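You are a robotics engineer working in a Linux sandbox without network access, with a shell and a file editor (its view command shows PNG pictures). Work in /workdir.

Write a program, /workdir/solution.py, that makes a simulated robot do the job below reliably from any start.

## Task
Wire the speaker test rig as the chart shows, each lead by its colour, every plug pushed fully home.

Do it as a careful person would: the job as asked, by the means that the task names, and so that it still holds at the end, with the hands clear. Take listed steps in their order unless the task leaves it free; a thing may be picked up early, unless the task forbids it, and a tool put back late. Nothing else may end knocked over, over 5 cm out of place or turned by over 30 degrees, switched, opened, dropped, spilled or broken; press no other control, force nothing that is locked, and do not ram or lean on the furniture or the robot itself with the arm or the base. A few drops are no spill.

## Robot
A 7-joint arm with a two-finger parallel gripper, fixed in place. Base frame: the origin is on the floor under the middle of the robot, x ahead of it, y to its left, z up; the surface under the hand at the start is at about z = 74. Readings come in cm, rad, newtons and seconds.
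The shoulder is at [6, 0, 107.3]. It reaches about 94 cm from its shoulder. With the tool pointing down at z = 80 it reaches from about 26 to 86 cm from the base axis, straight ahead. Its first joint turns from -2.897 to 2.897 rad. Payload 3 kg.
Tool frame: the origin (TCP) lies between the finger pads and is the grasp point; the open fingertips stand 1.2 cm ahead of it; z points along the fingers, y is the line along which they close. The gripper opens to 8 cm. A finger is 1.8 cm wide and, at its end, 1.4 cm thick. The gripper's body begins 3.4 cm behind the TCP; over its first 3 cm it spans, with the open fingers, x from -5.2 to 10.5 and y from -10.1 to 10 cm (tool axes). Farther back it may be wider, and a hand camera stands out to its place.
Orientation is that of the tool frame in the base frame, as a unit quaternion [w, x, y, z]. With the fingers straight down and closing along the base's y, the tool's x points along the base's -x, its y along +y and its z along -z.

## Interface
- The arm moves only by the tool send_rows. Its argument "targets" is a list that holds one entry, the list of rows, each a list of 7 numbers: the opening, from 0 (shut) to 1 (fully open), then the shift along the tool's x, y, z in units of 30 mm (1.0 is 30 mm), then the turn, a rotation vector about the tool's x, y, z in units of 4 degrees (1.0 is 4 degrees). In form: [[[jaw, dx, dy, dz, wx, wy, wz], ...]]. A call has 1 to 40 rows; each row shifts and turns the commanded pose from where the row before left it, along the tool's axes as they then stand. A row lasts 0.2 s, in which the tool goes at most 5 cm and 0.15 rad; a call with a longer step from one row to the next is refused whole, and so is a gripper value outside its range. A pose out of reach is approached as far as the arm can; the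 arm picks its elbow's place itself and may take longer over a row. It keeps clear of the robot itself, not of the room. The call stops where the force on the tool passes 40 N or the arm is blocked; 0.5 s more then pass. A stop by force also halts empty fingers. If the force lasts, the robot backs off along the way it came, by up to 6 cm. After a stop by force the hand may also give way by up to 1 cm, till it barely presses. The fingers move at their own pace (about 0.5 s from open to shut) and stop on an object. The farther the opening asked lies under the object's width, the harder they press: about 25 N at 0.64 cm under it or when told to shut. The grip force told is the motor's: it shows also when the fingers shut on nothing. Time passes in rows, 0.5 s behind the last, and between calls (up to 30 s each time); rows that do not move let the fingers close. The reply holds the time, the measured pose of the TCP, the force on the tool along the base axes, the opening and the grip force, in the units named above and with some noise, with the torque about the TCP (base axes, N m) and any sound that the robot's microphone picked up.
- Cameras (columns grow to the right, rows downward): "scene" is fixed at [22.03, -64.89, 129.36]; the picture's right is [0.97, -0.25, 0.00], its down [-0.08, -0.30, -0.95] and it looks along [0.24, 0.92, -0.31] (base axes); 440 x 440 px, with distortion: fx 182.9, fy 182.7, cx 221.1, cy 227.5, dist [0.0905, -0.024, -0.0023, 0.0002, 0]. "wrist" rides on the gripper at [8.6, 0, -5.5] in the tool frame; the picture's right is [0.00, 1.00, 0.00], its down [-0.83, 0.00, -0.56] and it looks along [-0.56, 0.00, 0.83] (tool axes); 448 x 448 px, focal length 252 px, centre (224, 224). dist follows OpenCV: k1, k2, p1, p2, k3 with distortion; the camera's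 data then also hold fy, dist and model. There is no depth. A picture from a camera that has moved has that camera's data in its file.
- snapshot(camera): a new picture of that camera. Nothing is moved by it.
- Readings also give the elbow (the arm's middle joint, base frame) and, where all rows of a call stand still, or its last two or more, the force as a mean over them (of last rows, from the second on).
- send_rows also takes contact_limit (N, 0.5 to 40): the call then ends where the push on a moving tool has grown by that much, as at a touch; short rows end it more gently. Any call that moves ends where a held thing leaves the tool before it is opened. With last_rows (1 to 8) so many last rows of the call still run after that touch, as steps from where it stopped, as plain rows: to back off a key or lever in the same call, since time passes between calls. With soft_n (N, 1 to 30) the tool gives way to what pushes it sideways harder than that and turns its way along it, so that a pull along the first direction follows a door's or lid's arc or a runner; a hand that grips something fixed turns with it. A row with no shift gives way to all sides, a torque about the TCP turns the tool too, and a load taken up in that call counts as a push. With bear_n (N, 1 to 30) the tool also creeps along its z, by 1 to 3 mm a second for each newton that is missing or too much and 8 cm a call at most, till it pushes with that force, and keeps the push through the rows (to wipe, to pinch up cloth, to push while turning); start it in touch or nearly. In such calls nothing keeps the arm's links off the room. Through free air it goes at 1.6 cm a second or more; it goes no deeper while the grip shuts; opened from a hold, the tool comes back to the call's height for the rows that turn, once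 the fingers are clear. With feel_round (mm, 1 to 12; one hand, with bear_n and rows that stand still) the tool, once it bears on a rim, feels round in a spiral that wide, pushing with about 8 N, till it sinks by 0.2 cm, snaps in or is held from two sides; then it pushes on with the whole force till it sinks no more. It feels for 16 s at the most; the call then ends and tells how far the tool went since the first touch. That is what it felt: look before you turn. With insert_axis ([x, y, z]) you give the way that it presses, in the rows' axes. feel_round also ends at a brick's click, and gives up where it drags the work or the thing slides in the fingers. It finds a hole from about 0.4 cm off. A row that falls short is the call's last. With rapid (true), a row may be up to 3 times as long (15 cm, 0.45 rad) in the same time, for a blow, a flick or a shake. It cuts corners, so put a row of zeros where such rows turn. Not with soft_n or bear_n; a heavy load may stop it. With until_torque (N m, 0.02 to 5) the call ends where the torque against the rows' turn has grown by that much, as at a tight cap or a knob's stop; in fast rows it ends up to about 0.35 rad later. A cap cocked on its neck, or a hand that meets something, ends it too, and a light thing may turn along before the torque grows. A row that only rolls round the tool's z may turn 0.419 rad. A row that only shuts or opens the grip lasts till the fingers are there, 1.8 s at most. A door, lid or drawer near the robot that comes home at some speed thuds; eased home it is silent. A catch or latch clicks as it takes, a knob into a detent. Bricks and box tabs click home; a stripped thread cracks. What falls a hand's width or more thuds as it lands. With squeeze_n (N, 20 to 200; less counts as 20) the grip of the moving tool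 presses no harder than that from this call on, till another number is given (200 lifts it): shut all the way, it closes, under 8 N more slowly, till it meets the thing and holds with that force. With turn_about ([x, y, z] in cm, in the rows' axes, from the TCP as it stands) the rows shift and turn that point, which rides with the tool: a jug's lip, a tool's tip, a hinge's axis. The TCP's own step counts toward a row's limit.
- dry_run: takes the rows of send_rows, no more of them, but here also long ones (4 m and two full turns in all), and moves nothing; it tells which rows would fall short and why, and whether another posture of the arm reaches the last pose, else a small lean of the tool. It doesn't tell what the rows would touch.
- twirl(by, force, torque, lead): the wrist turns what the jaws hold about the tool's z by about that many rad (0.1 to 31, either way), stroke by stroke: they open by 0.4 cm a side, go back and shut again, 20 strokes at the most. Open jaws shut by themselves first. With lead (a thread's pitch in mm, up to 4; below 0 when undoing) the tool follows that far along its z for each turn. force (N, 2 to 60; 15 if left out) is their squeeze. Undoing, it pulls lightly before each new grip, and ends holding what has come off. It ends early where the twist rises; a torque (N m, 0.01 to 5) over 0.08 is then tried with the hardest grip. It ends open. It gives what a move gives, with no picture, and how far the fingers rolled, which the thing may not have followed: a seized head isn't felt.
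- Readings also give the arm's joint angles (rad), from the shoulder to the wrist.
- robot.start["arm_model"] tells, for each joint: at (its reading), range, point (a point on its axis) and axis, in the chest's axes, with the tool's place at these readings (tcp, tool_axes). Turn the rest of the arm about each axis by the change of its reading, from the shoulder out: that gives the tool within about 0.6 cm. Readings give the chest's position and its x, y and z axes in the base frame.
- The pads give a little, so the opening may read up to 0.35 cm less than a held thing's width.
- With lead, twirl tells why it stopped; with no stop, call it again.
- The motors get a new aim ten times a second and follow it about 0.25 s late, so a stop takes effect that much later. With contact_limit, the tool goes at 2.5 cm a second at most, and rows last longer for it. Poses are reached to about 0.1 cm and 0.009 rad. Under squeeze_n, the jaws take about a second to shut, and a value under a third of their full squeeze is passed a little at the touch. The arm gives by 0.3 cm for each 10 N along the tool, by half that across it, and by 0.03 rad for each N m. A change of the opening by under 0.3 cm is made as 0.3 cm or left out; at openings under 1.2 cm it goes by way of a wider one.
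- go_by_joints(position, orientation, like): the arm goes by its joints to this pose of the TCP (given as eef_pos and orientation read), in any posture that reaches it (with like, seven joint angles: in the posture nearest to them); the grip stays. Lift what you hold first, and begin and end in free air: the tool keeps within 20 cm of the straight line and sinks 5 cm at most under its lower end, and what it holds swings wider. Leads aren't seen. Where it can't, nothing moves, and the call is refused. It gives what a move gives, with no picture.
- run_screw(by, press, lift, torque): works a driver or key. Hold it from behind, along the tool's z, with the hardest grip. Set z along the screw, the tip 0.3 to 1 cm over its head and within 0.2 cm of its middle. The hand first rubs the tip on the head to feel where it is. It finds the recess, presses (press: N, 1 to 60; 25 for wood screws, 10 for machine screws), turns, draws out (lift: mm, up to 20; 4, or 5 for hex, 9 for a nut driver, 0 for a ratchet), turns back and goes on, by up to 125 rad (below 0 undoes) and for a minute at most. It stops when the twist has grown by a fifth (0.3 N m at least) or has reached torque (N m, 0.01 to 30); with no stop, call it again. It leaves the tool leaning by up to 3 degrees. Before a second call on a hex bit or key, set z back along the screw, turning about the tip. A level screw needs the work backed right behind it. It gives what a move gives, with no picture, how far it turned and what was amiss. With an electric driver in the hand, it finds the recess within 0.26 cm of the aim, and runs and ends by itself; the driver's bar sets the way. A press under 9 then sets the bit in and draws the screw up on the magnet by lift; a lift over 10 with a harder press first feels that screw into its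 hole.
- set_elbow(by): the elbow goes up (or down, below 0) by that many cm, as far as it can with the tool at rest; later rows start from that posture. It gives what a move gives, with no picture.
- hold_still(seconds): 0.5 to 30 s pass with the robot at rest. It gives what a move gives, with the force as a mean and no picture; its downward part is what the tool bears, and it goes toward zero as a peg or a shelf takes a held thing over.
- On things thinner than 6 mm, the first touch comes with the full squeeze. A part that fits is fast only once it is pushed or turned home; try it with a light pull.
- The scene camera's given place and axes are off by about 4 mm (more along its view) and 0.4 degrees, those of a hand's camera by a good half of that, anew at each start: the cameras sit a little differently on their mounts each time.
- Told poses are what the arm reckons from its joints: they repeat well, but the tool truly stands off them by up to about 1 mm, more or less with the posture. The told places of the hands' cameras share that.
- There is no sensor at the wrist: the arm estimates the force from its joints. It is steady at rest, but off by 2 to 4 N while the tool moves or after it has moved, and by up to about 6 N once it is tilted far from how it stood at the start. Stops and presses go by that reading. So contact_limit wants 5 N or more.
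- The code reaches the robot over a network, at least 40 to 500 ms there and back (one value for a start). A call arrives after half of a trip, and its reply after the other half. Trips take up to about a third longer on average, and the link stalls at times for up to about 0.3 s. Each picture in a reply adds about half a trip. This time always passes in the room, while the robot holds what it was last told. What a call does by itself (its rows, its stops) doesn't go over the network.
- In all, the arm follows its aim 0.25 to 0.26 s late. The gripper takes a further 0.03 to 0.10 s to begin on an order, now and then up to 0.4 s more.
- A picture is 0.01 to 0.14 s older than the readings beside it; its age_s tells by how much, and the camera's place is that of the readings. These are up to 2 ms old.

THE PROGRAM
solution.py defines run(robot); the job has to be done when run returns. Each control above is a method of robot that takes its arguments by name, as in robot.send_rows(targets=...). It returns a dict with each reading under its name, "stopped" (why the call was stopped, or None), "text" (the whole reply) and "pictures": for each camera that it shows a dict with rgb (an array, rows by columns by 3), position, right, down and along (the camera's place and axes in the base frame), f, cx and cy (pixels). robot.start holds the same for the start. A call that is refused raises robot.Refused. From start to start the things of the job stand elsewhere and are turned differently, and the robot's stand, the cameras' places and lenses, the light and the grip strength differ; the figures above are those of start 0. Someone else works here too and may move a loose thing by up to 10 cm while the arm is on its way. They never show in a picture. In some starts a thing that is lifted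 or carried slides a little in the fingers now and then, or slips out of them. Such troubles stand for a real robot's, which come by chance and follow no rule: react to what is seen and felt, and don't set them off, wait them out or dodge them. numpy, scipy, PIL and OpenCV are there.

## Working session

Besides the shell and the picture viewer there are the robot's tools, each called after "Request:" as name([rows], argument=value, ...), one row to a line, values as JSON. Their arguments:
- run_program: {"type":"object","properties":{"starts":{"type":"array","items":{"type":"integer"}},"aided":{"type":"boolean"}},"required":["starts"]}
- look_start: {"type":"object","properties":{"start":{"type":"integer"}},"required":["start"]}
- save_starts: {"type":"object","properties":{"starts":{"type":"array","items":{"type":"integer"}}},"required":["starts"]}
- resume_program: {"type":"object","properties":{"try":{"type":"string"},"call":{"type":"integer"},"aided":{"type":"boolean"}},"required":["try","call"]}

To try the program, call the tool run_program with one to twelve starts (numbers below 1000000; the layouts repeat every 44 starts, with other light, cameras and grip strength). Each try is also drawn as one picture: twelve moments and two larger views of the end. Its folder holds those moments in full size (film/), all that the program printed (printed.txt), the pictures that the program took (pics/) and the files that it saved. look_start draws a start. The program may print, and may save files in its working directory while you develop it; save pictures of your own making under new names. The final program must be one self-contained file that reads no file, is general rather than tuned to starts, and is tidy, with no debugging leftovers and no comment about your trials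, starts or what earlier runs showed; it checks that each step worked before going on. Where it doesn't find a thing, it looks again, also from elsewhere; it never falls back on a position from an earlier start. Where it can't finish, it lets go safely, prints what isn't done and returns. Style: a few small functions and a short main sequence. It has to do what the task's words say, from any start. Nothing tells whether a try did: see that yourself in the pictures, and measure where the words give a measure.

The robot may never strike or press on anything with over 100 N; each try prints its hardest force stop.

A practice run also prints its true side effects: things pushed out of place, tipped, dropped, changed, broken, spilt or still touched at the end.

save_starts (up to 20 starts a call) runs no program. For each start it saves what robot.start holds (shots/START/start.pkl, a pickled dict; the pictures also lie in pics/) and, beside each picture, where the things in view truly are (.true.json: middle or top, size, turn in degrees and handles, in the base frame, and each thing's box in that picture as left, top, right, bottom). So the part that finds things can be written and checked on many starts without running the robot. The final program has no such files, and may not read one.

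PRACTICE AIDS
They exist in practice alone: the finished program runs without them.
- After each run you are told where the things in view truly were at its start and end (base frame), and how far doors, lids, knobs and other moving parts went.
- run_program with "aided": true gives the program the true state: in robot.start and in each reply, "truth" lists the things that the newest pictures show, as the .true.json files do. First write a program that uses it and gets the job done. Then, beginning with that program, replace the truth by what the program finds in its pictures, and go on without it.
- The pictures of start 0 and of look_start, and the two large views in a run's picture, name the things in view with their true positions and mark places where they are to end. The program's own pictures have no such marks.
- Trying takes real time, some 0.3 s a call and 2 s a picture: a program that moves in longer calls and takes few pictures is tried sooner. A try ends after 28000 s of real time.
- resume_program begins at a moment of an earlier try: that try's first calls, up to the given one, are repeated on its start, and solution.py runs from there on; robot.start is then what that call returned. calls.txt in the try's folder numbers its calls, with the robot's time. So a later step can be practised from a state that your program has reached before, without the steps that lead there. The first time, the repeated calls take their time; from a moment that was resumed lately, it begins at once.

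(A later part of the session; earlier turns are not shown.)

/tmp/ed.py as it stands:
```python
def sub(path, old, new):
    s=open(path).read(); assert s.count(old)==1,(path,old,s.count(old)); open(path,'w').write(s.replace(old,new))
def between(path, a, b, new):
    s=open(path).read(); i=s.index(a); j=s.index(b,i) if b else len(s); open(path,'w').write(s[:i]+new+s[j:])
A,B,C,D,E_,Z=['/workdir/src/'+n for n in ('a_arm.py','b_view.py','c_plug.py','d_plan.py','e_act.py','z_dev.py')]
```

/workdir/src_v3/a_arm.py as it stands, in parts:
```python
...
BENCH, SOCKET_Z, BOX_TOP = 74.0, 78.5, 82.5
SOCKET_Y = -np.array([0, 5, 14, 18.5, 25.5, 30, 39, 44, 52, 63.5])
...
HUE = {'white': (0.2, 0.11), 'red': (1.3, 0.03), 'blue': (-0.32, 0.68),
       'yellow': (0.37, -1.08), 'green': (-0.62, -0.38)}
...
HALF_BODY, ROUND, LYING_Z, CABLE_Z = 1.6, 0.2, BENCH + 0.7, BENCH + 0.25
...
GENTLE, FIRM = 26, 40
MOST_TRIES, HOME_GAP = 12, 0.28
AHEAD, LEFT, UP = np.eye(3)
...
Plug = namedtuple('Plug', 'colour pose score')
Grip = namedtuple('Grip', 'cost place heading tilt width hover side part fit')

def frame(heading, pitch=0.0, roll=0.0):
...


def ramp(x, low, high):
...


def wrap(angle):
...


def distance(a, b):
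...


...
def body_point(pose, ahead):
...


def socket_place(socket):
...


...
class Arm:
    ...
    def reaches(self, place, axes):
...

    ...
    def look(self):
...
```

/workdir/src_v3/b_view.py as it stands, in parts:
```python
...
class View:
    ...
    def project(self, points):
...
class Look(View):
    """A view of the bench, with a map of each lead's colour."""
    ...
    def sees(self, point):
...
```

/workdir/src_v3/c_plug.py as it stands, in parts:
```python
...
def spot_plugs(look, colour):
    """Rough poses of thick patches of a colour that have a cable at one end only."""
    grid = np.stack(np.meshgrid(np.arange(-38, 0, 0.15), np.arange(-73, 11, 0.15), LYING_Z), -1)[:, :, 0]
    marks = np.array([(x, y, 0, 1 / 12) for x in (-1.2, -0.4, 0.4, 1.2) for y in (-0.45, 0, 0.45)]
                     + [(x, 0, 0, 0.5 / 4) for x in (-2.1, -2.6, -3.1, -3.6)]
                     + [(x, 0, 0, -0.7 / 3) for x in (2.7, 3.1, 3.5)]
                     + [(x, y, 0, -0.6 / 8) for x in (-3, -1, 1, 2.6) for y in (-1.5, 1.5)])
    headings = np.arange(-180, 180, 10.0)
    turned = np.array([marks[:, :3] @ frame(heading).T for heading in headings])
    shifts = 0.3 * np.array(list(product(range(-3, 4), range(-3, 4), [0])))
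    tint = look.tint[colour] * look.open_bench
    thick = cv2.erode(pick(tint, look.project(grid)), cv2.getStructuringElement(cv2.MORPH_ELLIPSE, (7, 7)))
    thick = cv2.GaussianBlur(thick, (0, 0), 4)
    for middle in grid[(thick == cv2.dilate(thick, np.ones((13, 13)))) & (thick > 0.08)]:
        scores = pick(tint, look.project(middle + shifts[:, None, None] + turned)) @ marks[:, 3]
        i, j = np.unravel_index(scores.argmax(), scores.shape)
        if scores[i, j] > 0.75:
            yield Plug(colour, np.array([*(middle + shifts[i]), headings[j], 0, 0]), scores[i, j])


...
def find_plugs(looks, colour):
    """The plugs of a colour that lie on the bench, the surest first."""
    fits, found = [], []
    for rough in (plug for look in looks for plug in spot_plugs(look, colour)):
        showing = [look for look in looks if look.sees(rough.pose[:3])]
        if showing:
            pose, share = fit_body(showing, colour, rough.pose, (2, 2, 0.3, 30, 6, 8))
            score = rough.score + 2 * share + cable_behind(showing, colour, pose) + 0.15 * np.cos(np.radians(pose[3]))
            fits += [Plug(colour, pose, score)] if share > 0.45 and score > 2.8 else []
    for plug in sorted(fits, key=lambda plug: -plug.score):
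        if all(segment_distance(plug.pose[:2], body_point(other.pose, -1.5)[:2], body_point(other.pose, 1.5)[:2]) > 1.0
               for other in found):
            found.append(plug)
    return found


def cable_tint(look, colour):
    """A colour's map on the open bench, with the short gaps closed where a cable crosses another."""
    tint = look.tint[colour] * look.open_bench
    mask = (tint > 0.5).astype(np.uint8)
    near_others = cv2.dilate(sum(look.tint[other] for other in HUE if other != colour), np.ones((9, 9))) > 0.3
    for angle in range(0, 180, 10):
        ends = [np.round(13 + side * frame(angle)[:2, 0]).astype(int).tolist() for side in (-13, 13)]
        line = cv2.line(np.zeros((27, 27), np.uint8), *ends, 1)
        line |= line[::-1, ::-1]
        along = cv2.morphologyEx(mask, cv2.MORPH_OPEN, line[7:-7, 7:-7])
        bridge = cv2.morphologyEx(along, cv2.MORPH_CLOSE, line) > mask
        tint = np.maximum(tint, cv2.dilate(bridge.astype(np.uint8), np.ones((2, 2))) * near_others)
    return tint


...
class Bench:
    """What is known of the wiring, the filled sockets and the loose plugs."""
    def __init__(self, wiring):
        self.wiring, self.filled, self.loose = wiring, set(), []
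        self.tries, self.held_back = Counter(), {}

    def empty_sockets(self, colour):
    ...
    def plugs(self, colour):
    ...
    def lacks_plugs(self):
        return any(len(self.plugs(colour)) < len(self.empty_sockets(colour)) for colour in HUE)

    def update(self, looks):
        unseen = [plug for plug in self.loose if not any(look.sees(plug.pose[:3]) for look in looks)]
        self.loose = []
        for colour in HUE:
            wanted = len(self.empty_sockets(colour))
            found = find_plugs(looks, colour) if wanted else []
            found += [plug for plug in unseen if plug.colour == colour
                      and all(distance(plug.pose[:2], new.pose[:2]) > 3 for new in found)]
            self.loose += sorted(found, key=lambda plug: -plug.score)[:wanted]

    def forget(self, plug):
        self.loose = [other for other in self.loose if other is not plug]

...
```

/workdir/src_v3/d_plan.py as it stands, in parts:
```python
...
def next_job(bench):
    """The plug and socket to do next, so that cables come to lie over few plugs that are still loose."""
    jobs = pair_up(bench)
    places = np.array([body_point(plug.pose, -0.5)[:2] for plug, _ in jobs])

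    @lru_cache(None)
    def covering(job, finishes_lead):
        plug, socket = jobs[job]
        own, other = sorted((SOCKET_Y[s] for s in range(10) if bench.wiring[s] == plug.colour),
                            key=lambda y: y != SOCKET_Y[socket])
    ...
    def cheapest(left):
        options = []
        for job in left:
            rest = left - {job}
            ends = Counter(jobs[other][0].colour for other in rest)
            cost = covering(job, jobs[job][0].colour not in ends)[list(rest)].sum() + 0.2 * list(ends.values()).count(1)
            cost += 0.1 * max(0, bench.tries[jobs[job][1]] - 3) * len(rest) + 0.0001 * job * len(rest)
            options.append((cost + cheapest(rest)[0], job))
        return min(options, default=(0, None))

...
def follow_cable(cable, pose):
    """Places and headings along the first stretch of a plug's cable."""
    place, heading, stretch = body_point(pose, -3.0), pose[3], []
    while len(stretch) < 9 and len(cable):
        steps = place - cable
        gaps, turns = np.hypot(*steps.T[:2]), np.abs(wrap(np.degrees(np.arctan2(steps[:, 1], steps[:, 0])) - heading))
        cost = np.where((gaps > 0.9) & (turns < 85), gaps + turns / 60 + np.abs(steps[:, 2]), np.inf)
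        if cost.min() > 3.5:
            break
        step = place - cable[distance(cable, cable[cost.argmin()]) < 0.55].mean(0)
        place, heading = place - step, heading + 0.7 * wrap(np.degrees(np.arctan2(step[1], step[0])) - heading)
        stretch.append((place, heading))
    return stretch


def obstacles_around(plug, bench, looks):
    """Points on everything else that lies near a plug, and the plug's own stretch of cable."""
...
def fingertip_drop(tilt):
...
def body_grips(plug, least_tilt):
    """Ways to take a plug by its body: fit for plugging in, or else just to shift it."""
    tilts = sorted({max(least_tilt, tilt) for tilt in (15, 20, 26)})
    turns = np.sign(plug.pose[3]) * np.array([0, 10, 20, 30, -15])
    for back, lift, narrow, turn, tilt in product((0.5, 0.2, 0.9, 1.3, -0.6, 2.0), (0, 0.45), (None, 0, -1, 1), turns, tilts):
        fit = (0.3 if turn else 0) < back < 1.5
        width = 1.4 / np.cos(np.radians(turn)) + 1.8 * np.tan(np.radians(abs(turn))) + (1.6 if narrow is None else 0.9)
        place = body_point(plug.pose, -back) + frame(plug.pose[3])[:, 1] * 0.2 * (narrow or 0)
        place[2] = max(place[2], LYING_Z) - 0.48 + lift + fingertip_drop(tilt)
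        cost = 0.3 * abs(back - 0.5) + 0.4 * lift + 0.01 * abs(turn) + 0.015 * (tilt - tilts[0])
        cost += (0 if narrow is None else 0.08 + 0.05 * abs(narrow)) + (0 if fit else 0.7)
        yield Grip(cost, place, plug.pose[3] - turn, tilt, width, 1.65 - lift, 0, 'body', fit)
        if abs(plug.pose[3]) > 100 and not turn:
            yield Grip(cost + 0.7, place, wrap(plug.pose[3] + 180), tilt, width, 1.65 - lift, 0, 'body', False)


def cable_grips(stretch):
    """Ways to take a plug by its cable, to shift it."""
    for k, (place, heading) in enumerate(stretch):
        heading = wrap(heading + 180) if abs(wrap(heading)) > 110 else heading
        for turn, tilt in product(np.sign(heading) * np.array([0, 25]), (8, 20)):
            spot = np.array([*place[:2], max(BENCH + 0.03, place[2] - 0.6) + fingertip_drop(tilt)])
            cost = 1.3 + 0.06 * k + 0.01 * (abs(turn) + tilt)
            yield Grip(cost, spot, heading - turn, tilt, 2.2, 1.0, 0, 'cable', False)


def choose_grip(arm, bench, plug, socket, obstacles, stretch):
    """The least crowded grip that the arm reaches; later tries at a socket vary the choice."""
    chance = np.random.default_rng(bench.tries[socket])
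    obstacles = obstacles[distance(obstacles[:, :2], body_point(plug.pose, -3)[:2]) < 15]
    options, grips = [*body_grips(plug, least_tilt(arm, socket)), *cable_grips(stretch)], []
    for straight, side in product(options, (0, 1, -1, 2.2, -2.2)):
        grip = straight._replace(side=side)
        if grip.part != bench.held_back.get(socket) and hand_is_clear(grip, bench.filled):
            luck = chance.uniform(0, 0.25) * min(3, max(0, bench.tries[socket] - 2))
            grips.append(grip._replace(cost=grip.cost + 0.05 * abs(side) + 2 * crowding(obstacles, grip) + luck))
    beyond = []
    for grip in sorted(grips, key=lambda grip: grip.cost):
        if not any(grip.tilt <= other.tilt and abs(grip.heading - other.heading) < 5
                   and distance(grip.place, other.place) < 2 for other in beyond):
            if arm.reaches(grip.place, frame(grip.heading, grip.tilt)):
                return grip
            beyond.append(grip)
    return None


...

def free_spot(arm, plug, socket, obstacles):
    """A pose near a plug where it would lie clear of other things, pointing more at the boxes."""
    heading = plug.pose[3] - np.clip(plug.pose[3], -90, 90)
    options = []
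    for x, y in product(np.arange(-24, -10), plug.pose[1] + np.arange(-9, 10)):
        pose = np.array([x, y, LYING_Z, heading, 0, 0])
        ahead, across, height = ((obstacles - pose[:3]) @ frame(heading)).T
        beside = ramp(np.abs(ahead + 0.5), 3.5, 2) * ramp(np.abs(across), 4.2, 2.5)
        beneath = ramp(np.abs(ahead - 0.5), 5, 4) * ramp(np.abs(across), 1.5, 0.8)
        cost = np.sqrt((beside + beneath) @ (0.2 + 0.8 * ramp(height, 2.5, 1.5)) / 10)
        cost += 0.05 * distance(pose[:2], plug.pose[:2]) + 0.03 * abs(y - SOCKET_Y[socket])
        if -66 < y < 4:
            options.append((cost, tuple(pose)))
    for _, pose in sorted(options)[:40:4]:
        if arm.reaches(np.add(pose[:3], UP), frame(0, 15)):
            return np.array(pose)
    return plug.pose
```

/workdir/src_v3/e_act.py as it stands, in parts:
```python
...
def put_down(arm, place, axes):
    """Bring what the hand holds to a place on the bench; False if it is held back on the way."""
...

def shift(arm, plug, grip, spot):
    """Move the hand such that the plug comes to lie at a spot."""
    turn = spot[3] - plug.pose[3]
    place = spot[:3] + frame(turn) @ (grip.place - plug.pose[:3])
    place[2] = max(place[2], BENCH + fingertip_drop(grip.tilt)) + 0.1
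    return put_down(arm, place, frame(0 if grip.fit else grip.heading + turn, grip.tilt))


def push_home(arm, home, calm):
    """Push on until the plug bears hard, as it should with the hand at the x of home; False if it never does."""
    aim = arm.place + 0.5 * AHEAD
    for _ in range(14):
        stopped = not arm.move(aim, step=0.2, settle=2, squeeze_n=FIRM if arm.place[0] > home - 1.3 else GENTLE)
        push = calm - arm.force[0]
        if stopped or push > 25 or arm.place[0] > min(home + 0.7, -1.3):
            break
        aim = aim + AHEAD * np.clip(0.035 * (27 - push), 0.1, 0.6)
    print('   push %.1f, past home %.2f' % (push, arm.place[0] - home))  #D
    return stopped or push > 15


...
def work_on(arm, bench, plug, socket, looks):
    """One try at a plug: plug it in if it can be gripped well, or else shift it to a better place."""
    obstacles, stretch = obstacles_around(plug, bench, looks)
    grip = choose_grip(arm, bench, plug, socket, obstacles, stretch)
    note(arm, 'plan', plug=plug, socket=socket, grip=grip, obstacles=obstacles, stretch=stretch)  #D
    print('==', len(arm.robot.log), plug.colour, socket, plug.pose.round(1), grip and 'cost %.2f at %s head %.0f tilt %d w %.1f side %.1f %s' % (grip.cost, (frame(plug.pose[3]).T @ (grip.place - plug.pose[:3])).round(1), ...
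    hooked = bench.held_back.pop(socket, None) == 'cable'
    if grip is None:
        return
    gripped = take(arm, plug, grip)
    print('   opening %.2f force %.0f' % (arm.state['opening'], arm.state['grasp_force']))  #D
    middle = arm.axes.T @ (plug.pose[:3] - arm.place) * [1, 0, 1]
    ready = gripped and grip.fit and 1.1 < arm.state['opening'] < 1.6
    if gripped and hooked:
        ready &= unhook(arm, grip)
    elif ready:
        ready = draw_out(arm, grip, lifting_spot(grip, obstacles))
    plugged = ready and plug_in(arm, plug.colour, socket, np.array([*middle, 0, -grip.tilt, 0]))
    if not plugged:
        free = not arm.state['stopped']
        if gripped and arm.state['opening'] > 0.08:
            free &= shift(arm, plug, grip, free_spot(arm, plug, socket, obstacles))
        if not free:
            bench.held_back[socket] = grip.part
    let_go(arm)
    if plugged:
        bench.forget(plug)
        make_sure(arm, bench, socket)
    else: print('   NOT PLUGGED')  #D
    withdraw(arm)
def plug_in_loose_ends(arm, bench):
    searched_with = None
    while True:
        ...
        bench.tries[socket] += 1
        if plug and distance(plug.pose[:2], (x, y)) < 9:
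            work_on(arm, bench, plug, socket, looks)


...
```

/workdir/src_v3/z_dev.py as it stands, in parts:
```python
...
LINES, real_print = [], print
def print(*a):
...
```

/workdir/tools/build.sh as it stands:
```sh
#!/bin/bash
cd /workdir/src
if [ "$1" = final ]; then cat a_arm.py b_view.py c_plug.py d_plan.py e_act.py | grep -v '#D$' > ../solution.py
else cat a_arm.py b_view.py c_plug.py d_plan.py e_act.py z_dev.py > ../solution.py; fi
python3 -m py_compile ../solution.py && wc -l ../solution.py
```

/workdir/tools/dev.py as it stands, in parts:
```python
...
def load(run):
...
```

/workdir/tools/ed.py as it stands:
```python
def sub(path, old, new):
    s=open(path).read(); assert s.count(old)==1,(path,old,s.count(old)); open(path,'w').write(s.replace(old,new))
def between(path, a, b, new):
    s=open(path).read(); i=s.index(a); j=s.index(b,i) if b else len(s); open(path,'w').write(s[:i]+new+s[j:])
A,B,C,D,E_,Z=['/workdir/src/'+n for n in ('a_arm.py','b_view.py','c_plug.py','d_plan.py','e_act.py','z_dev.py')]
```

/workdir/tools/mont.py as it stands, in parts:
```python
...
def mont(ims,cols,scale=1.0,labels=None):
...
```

View /workdir/v/a.png

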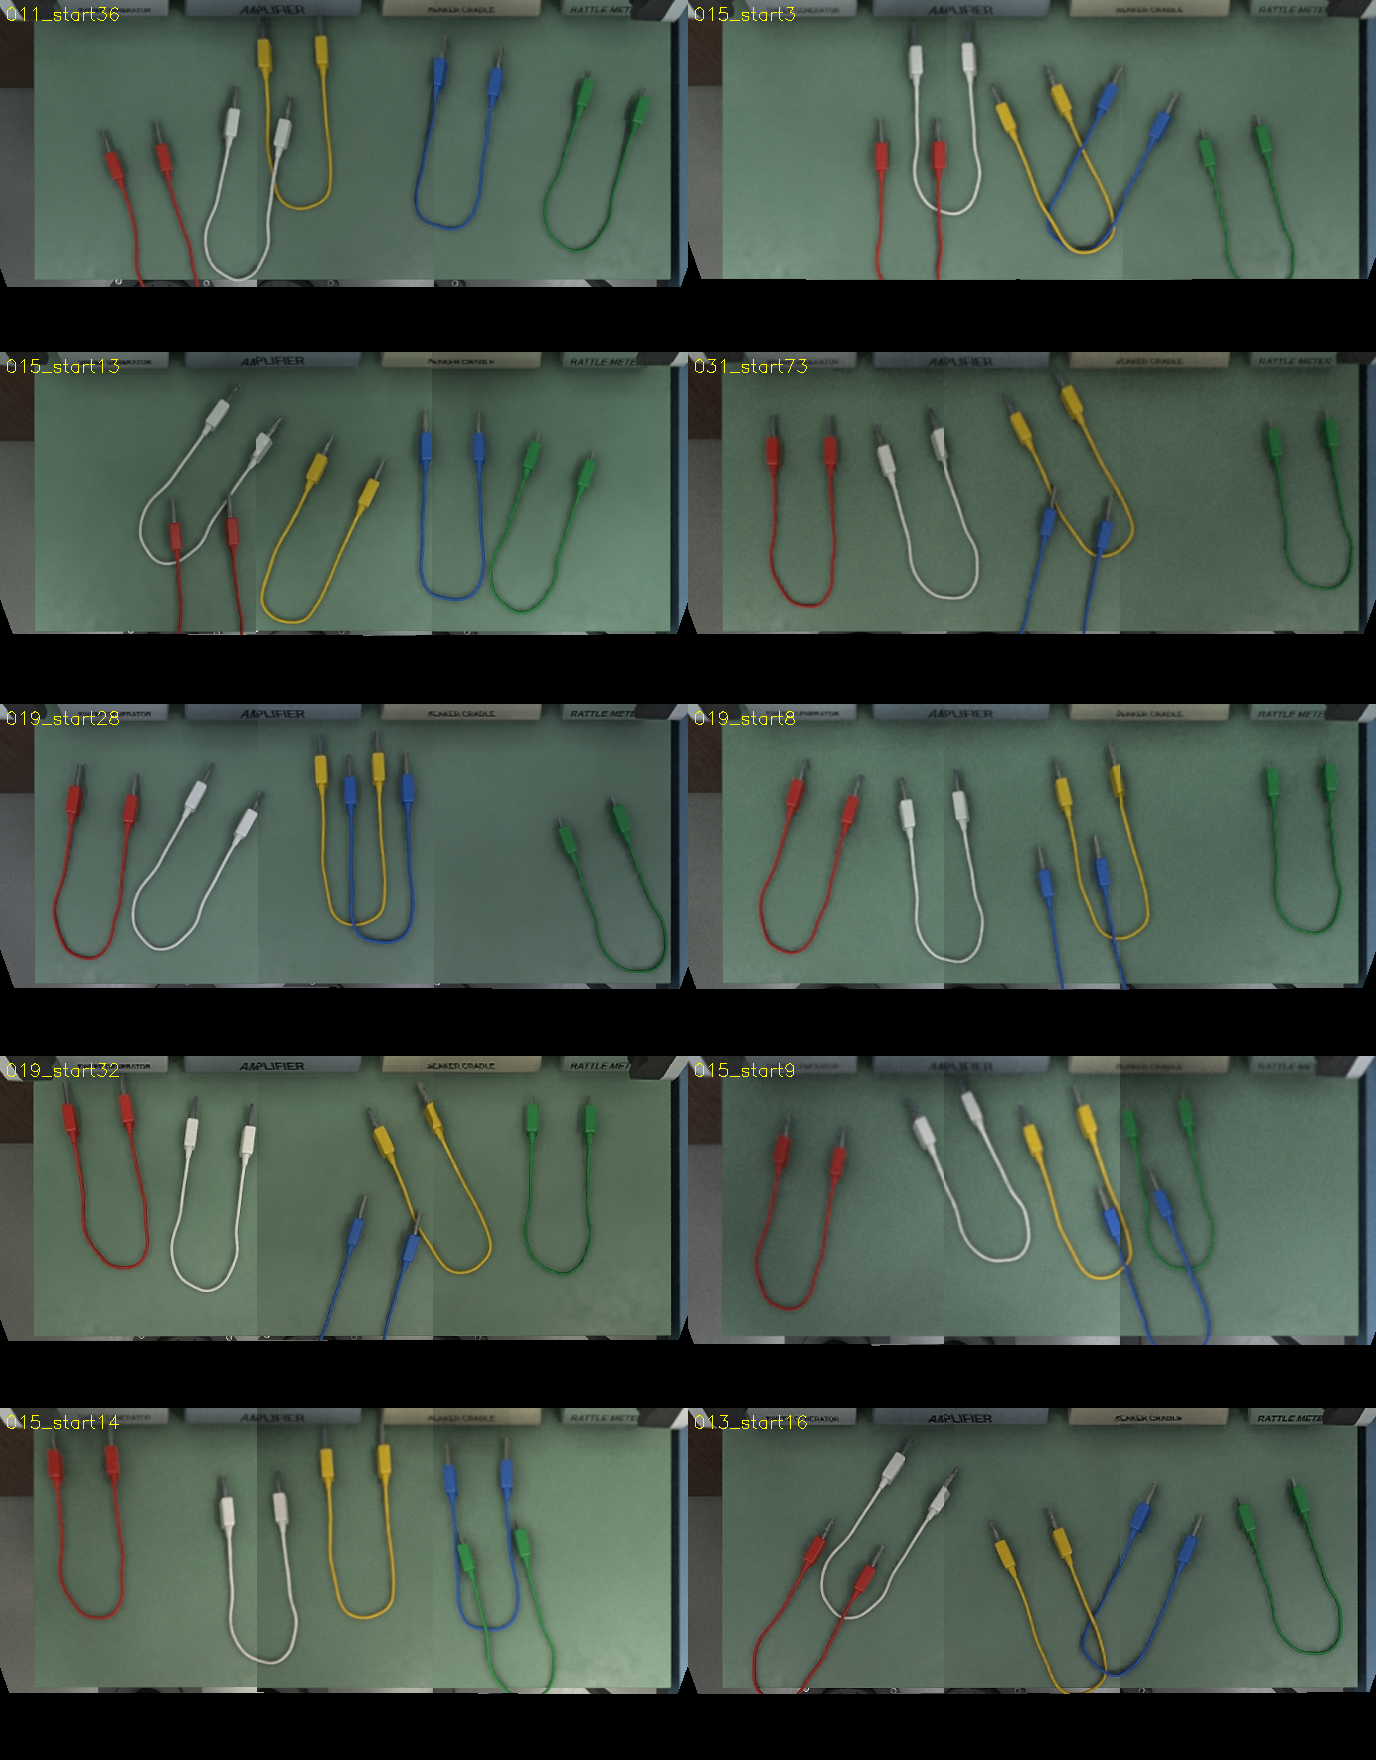

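```bash
cd /workdir && python3 - <<'E'
exec(open('tools/ed.py').read())
sub(A,"MOST_TRIES, HOME_GAP = 12, 0.28","MOST_TRIES, HOME_GAP, SURE_SCORE, LEAD_LENGTH = 12, 0.28, 2.8, 43")
sub(A,"'cost place heading tilt width hover side part fit'","'cost place heading tilt width hover side behind part fit'")
sub(C,"if share > 0.45 and score > 2.8 else []","if share > 0.45 and score > 2.1 else []")
sub(C,'''def cable_tint(look, colour):''','''def stacked_leads(look, plugs):
    """Pairs of colours whose loops cross, the upper one first: it shows unbroken from plug to plug."""
    for colour in HUE:
        ends = [plug.pose[:3] for plug in plugs if plug.colour == colour and look.sees(plug.pose[:3])]
        if len(ends) == 2:
            _, pieces = cv2.connectedComponents((look.tint[colour] > 0.5).astype(np.uint8))
            first, second = (pieces[int(v), int(u)] for u, v in look.project(ends))
            low, high = sorted(end[1] for end in ends)
            inside = Counter(plug.colour for plug in plugs if low < plug.pose[1] < high)
            yield from ((colour, other) for other in inside if inside[other] == 1 and first == second > 0)


def cable_tint(look, colour):''')
sub(C,"self.tries, self.held_back = Counter(), {}","self.tries, self.held_back, self.stacked = Counter(), {}, set()")
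sub(C,"return any(len(self.plugs(colour)) < len(self.empty_sockets(colour)) for colour in HUE)",
      "return sum(plug.score > SURE_SCORE for plug in self.loose) < 10 - len(self.filled)")
sub(C,"""[:wanted]

""","""[:wanted]
        self.stacked.update(pair for look in looks for pair in stacked_leads(look, self.loose))

""")
sub(D,'''    """The plug and socket to do next, so that cables come to lie over few plugs that are still loose."""''',
'''    """The plug and socket to do next: upper leads first, and few cables laid over plugs that are still loose."""''')
sub(D,"""            cost += 0.1 * max(0, bench.tries""","""            cost += 1.5 * sum((upper, jobs[job][0].colour) in bench.stacked for upper in ends.elements())
            cost += 0.1 * max(0, bench.tries""")
sub(D,"while len(stretch) < 9 and len(cable):","while len(stretch) < 15 and len(cable):")
sub(D,"1.65 - lift, 0, 'body', fit)","1.65 - lift, 0, back, 'body', fit)")
sub(D,"1.65 - lift, 0, 'body', False)","1.65 - lift, 0, back, 'body', False)")
between(D,"def cable_grips(stretch):","def choose_grip",'''def cable_grips(plug, stretch):
    """Ways to take a plug by its cable, to pull it somewhere else."""
    path = np.array([plug.pose[:3]] + [place for place, _ in stretch])
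    for behind, (place, heading) in zip(np.cumsum(distance(path[1:], path[:-1])), stretch):
        heading = wrap(heading + 180) if abs(wrap(heading)) > 110 else heading
        for turn, tilt in product(np.sign(heading) * np.array([0, 25]), (8, 20)):
            spot = np.array([*place[:2], max(BENCH + 0.03, place[2] - 0.6) + fingertip_drop(tilt)])
            cost = 1.1 + 0.04 * behind + 0.01 * (abs(turn) + tilt)
            yield Grip(cost, spot, heading - turn, tilt, 2.2, 1.0, 0, behind, 'cable', False)


''')
sub(D,"""    obstacles = obstacles[distance(obstacles[:, :2], body_point(plug.pose, -3)[:2]) < 15]
""","")
sub(D,"*cable_grips(stretch)]","*cable_grips(plug, stretch)]")
s=open(D).read(); s=s[:s.index('def free_spot')]+'''def hand_for_spot(plug, grip, spot):
    """The plug's heading once it is at a spot, and the hand's place and heading that bring it there."""
    if grip.part == 'cable':
        heading = np.degrees(np.arctan2(plug.pose[1] - spot[1], plug.pose[0] - spot[0]))
        place = spot - grip.behind * frame(heading)[:, 0]
        hand = grip.heading + np.clip(wrap(heading - grip.heading), -60, 60)
    else:
        turn = -np.clip(plug.pose[3], -90, 90)
        heading, place = plug.pose[3] + turn, spot + frame(turn) @ (grip.place - plug.pose[:3])
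        hand = 0 if grip.fit else grip.heading + turn
    place[2] = max(place[2], BENCH + fingertip_drop(grip.tilt)) + 0.1
    return heading, place, hand


def shifting_pose(arm, bench, plug, socket, grip, obstacles):
    """Where to take the hand, so that the plug comes to lie clear of other things and points at the boxes."""
    anchors = [socket_place(s) - 4.6 * AHEAD for s in bench.filled if bench.wiring[s] == plug.colour]
    options = []
    for x, y in product(np.arange(-25, -10), plug.pose[1] + np.arange(-11, 12)):
        spot = np.array([x, y, LYING_Z])
        heading, place, hand = hand_for_spot(plug, grip, spot)
        ahead, across, height = ((obstacles - spot) @ frame(heading)).T
        beside = ramp(np.abs(ahead + 0.5), 3.5, 2) * ramp(np.abs(across), 4.2, 2.5)
        beneath = ramp(np.abs(ahead - 0.5), 5, 4) * ramp(np.abs(across), 1.5, 0.8)
        way = distance(spot[:2], plug.pose[:2])
        cost = np.sqrt((beside + beneath) @ (0.2 + 0.8 * ramp(height, 2.5, 1.5)) / 10)
        cost += 0.05 * max(way, 8 - way) + 0.03 * abs(y - SOCKET_Y[socket]) + 0.02 * max(0, abs(heading) - 45)
        cost += sum(0.3 * max(0, distance(place, anchor) + grip.behind + 6 - LEAD_LENGTH) for anchor in anchors)
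        if -66 < y < 4 and place[0] > -33:
            options.append((cost, tuple(place), hand))
    for _, place, hand in sorted(options)[:60:4]:
        if arm.reaches(place, frame(hand, grip.tilt)):
            return np.array(place), frame(hand, grip.tilt)
    return grip.place + 0.1 * UP, frame(grip.heading, grip.tilt)
'''
open(D,'w').write(s+'\n\n')
between(E_,"def shift(arm, plug, grip, spot):","def push_home","")
sub(E_,"free &= shift(arm, plug, grip, free_spot(arm, plug, socket, obstacles))","free &= put_down(arm, *shifting_pose(arm, bench, plug, socket, grip, obstacles))")
sub(E_,"""        if plug and distance(plug.pose[:2], (x, y)) < 9:
""","""        if plug and distance(plug.pose[:2], (x, y)) < 9 and (plug.score > SURE_SCORE or searched_with == len(bench.filled)):
""")
E
sed -n '/^def put_down/,/^def push_home/p' src/e_act.py; tools/build.sh; cat > /tmp/d.py <<'E'
exec(open('/workdir/tools/dev.py').read())
W=['white','red','white','red','blue','yellow','blue','yellow','green','green']
ims=[];lab=[];N=0
for d in sorted(glob.glob('/workdir/runs/031_start*'))[:12]:
    run=d.split('/')[-1]; L,rig,fix=load(run)
    for k,e in enumerate(L):
        if e['tag']=='plan':
            looks=[Look(L[j]['pic'],fix,rig) for j in (k-2,k-1)]; N+=1
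            for c in HUE:
                for p in find_plugs(looks,c):
                    if p.score<2.8:
                        lk=[l for l in looks if l.sees(p.pose[:3])] or looks; lk=lk[0]
                        u,v=lk.project(p.pose[:3]).astype(int); im=cv2.copyMakeBorder(lk.rgb,60,60,60,60,0)[v:v+120,u:u+120][::-1,::-1,::-1]
                        ims.append(cv2.resize(im,(448,448))); lab.append(f'{run[9:]} {c} {p.score:.1f} h{p.pose[3]:.0f}')
real_print(N,len(ims))
cv2.imwrite('/workdir/v/a.png',mont(ims[:60],10,0.34,lab[:60]))
E
python3 /tmp/d.py
```

```text
def put_down(arm, place, axes):
    """Bring what the hand holds to a place on the bench; False if it is held back on the way."""
    print('   put down at', place.round(1))  #D
    height = place[2] + 1.3
    if arm.place[2] > place[2] + 2:
        arm.creep(arm.place - AHEAD)
        height = BOX_TOP
    arm.creep([*arm.place[:2], height])
    arrived = arm.creep([*place[:2], height], axes)
    arm.creep([*arm.place[:2], place[2]], limit=7)
    return arrived


def push_home(arm, home, calm):
1188 ../solution.py
150 2
```

View /workdir/v/a.png

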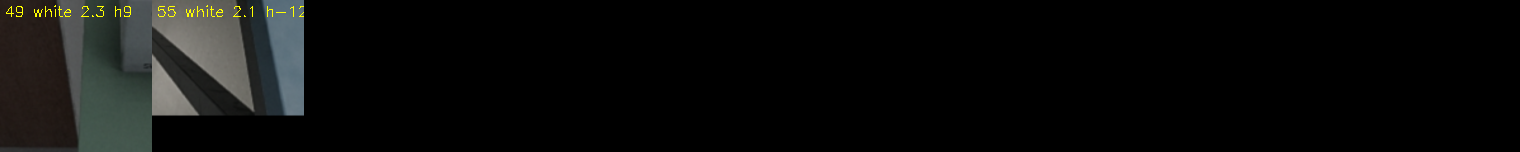

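```bash
cd /workdir && python3 - <<'E'
exec(open('tools/ed.py').read())
sub(C,"np.arange(-73, 11, 0.15)","np.arange(-71, 7.5, 0.15)")
sub(E_,"""    print('==', len(arm.robot.log)""","""    print('==', len(arm.robot.log)""")
E
sed -i "s/'fit' if grip.fit else grip.part.upper()))  #D/'fit' if grip.fit else grip.part.upper()), 'score %.1f' % plug.score, *[a[0] + '>' + b[0] for a, b in bench.stacked])  #D/" src/e_act.py; tools/build.sh; cat > /tmp/d.py <<'E'
exec(open('/workdir/tools/dev.py').read())
W=['white','red','white','red','blue','yellow','blue','yellow','green','green']
for run in ('031_start89','031_start51','031_start55','019_start28','031_start68','011_start36'):
    L,rig,fix=load(run); ks=[k for k in range(20) if L[k]['tag']=='look_down'][:3]
    b=Bench(W); b.update([Look(L[k]['pic'],fix,rig) for k in ks]); order=[]
    while b.loose:
        p,s=next_job(b); order.append(s); b.forget(p); b.filled.add(s)
    real_print(run,b.stacked,order)
class FakeArm:
    def reaches(s,*a): return True
L,rig,fix=load('031_start69')
for k in (25,35,83,91,99):
    e=L[k]; looks=[Look(L[j]['pic'],fix,rig) for j in (k-2,k-1)]; b=Bench(W); b.filled={1,3}; b.update(looks)
    plug=min(b.plugs('white'),key=lambda p:distance(p.pose[:2],e['plug'][1][:2])); t=time.time()
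    globals()['least_tilt']=lambda a,s:15
    ob,st=obstacles_around(plug,b,looks); g=choose_grip(FakeArm(),b,plug,0,ob,st); pl,ax=shifting_pose(FakeArm(),b,plug,0,g,ob)
    real_print(k,plug.pose.round(1),len(st),round(g.cost,2),g.place.round(1),round(g.behind,1),g.part,round(g.heading),'->',pl.round(1),round(np.degrees(np.arctan2(ax[1,0],ax[0,0]))),round(time.time()-t,1))
E
python3 /tmp/d.py
```

```text
1188 ../solution.py
031_start89 {('yellow', 'white')} [1, 3, 7, 5, 0, 2, 4, 6, 8, 9]
031_start51 {('yellow', 'white')} [3, 1, 7, 5, 0, 2, 4, 6, 8, 9]
031_start55 {('yellow', 'white')} [3, 1, 7, 5, 0, 2, 9, 8, 4, 6]
019_start28 {('blue', 'yellow')} [3, 1, 0, 2, 6, 4, 7, 5, 8, 9]
031_start68 {('white', 'yellow')} [3, 1, 0, 2, 7, 5, 4, 6, 8, 9]
011_start36 {('white', 'yellow')} [0, 2, 4, 7, 5, 6, 3, 1, 8, 9]
25 [ -4.8 -19.9  74.8 -11.7   1.2  -0.7] 15 1.64 [ -8.7 -18.9  75.3] 4.1 cable -19 -> [-15.7  -7.9  75.4] -48 0.4
35 [-11.  -13.7  74.7 -15.5   1.3   1.2] 15 1.74 [-19.6  -4.3  75.3] 14.0 cable -60 -> [-14.7   5.1  75.4] -79 0.7
83 [-12.9 -15.4  74.8 -34.2   0.2   2.7] 15 1.71 [-21.   -5.5  75.3] 13.3 cable -60 -> [-31.1 -31.1  75.4] 0 0.7
91 [-11.8 -14.7  74.8 -27.3  -0.5  -0.8] 15 1.73 [-20.8  -5.3  75.3] 13.7 cable -59 -> [-31.9 -30.1  75.4] 1 0.7
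99 [-12.8 -16.7  74.8 -31.6  -1.2   2.4] 15 1.81 [-19.6  -4.8  75.3] 15.6 cable -64 -> [-32.  -32.7  75.4] -4 0.7
```

```bash
cd /workdir && python3 - <<'E'
exec(open('tools/ed.py').read())
sub(D,"""        way = distance(spot[:2], plug.pose[:2])
""","")
sub(D,"""        cost += 0.05 * max(way, 8 - way) + 0.03 * abs(y - SOCKET_Y[socket]) + 0.02 * max(0, abs(heading) - 45)
""","""        cost += 0.06 * distance(place, grip.place) + 0.1 * max(0, 4 - distance(spot, plug.pose[:3]))
        cost += 0.03 * abs(y - SOCKET_Y[socket]) + 0.02 * max(0, abs(heading) - 45)
""")
E
tools/build.sh; python3 /tmp/d.py | tail -5
```

```text
1188 ../solution.py
25 [ -4.8 -19.9  74.8 -11.7   1.2  -0.7] 15 1.64 [ -8.7 -18.9  75.3] 4.1 cable -19 -> [-15.7  -7.9  75.4] -48 0.4
35 [-11.  -13.7  74.7 -15.5   1.3   1.2] 15 1.74 [-19.6  -4.3  75.3] 14.0 cable -60 -> [-18.2   4.4  75.4] -68 0.7
83 [-12.9 -15.4  74.8 -34.2   0.2   2.7] 15 1.71 [-21.   -5.5  75.3] 13.3 cable -60 -> [-32.    5.5  75.4] -48 0.7
91 [-11.8 -14.7  74.8 -27.3  -0.5  -0.8] 15 1.73 [-20.8  -5.3  75.3] 13.7 cable -59 -> [-32.8   5.9  75.4] -44 0.7
99 [-12.8 -16.7  74.8 -31.6  -1.2   2.4] 15 1.81 [-19.6  -4.8  75.3] 15.6 cable -64 -> [-32.  -32.7  75.4] -4 0.7
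```

```bash
cd /workdir && python3 - <<'E'
exec(open('tools/ed.py').read())
sub(D,"if -66 < y < 4 and place[0] > -33:","if -66 < y < 4 and place[0] > -33 and distance(place, grip.place) < 18:")
E
tools/build.sh; python3 /tmp/d.py | tail -1
```

```text
1188 ../solution.py
99 [-12.8 -16.7  74.8 -31.6  -1.2   2.4] 15 1.81 [-19.6  -4.8  75.3] 15.6 cable -64 -> [-13.5   5.9  75.4] -88 0.6
```

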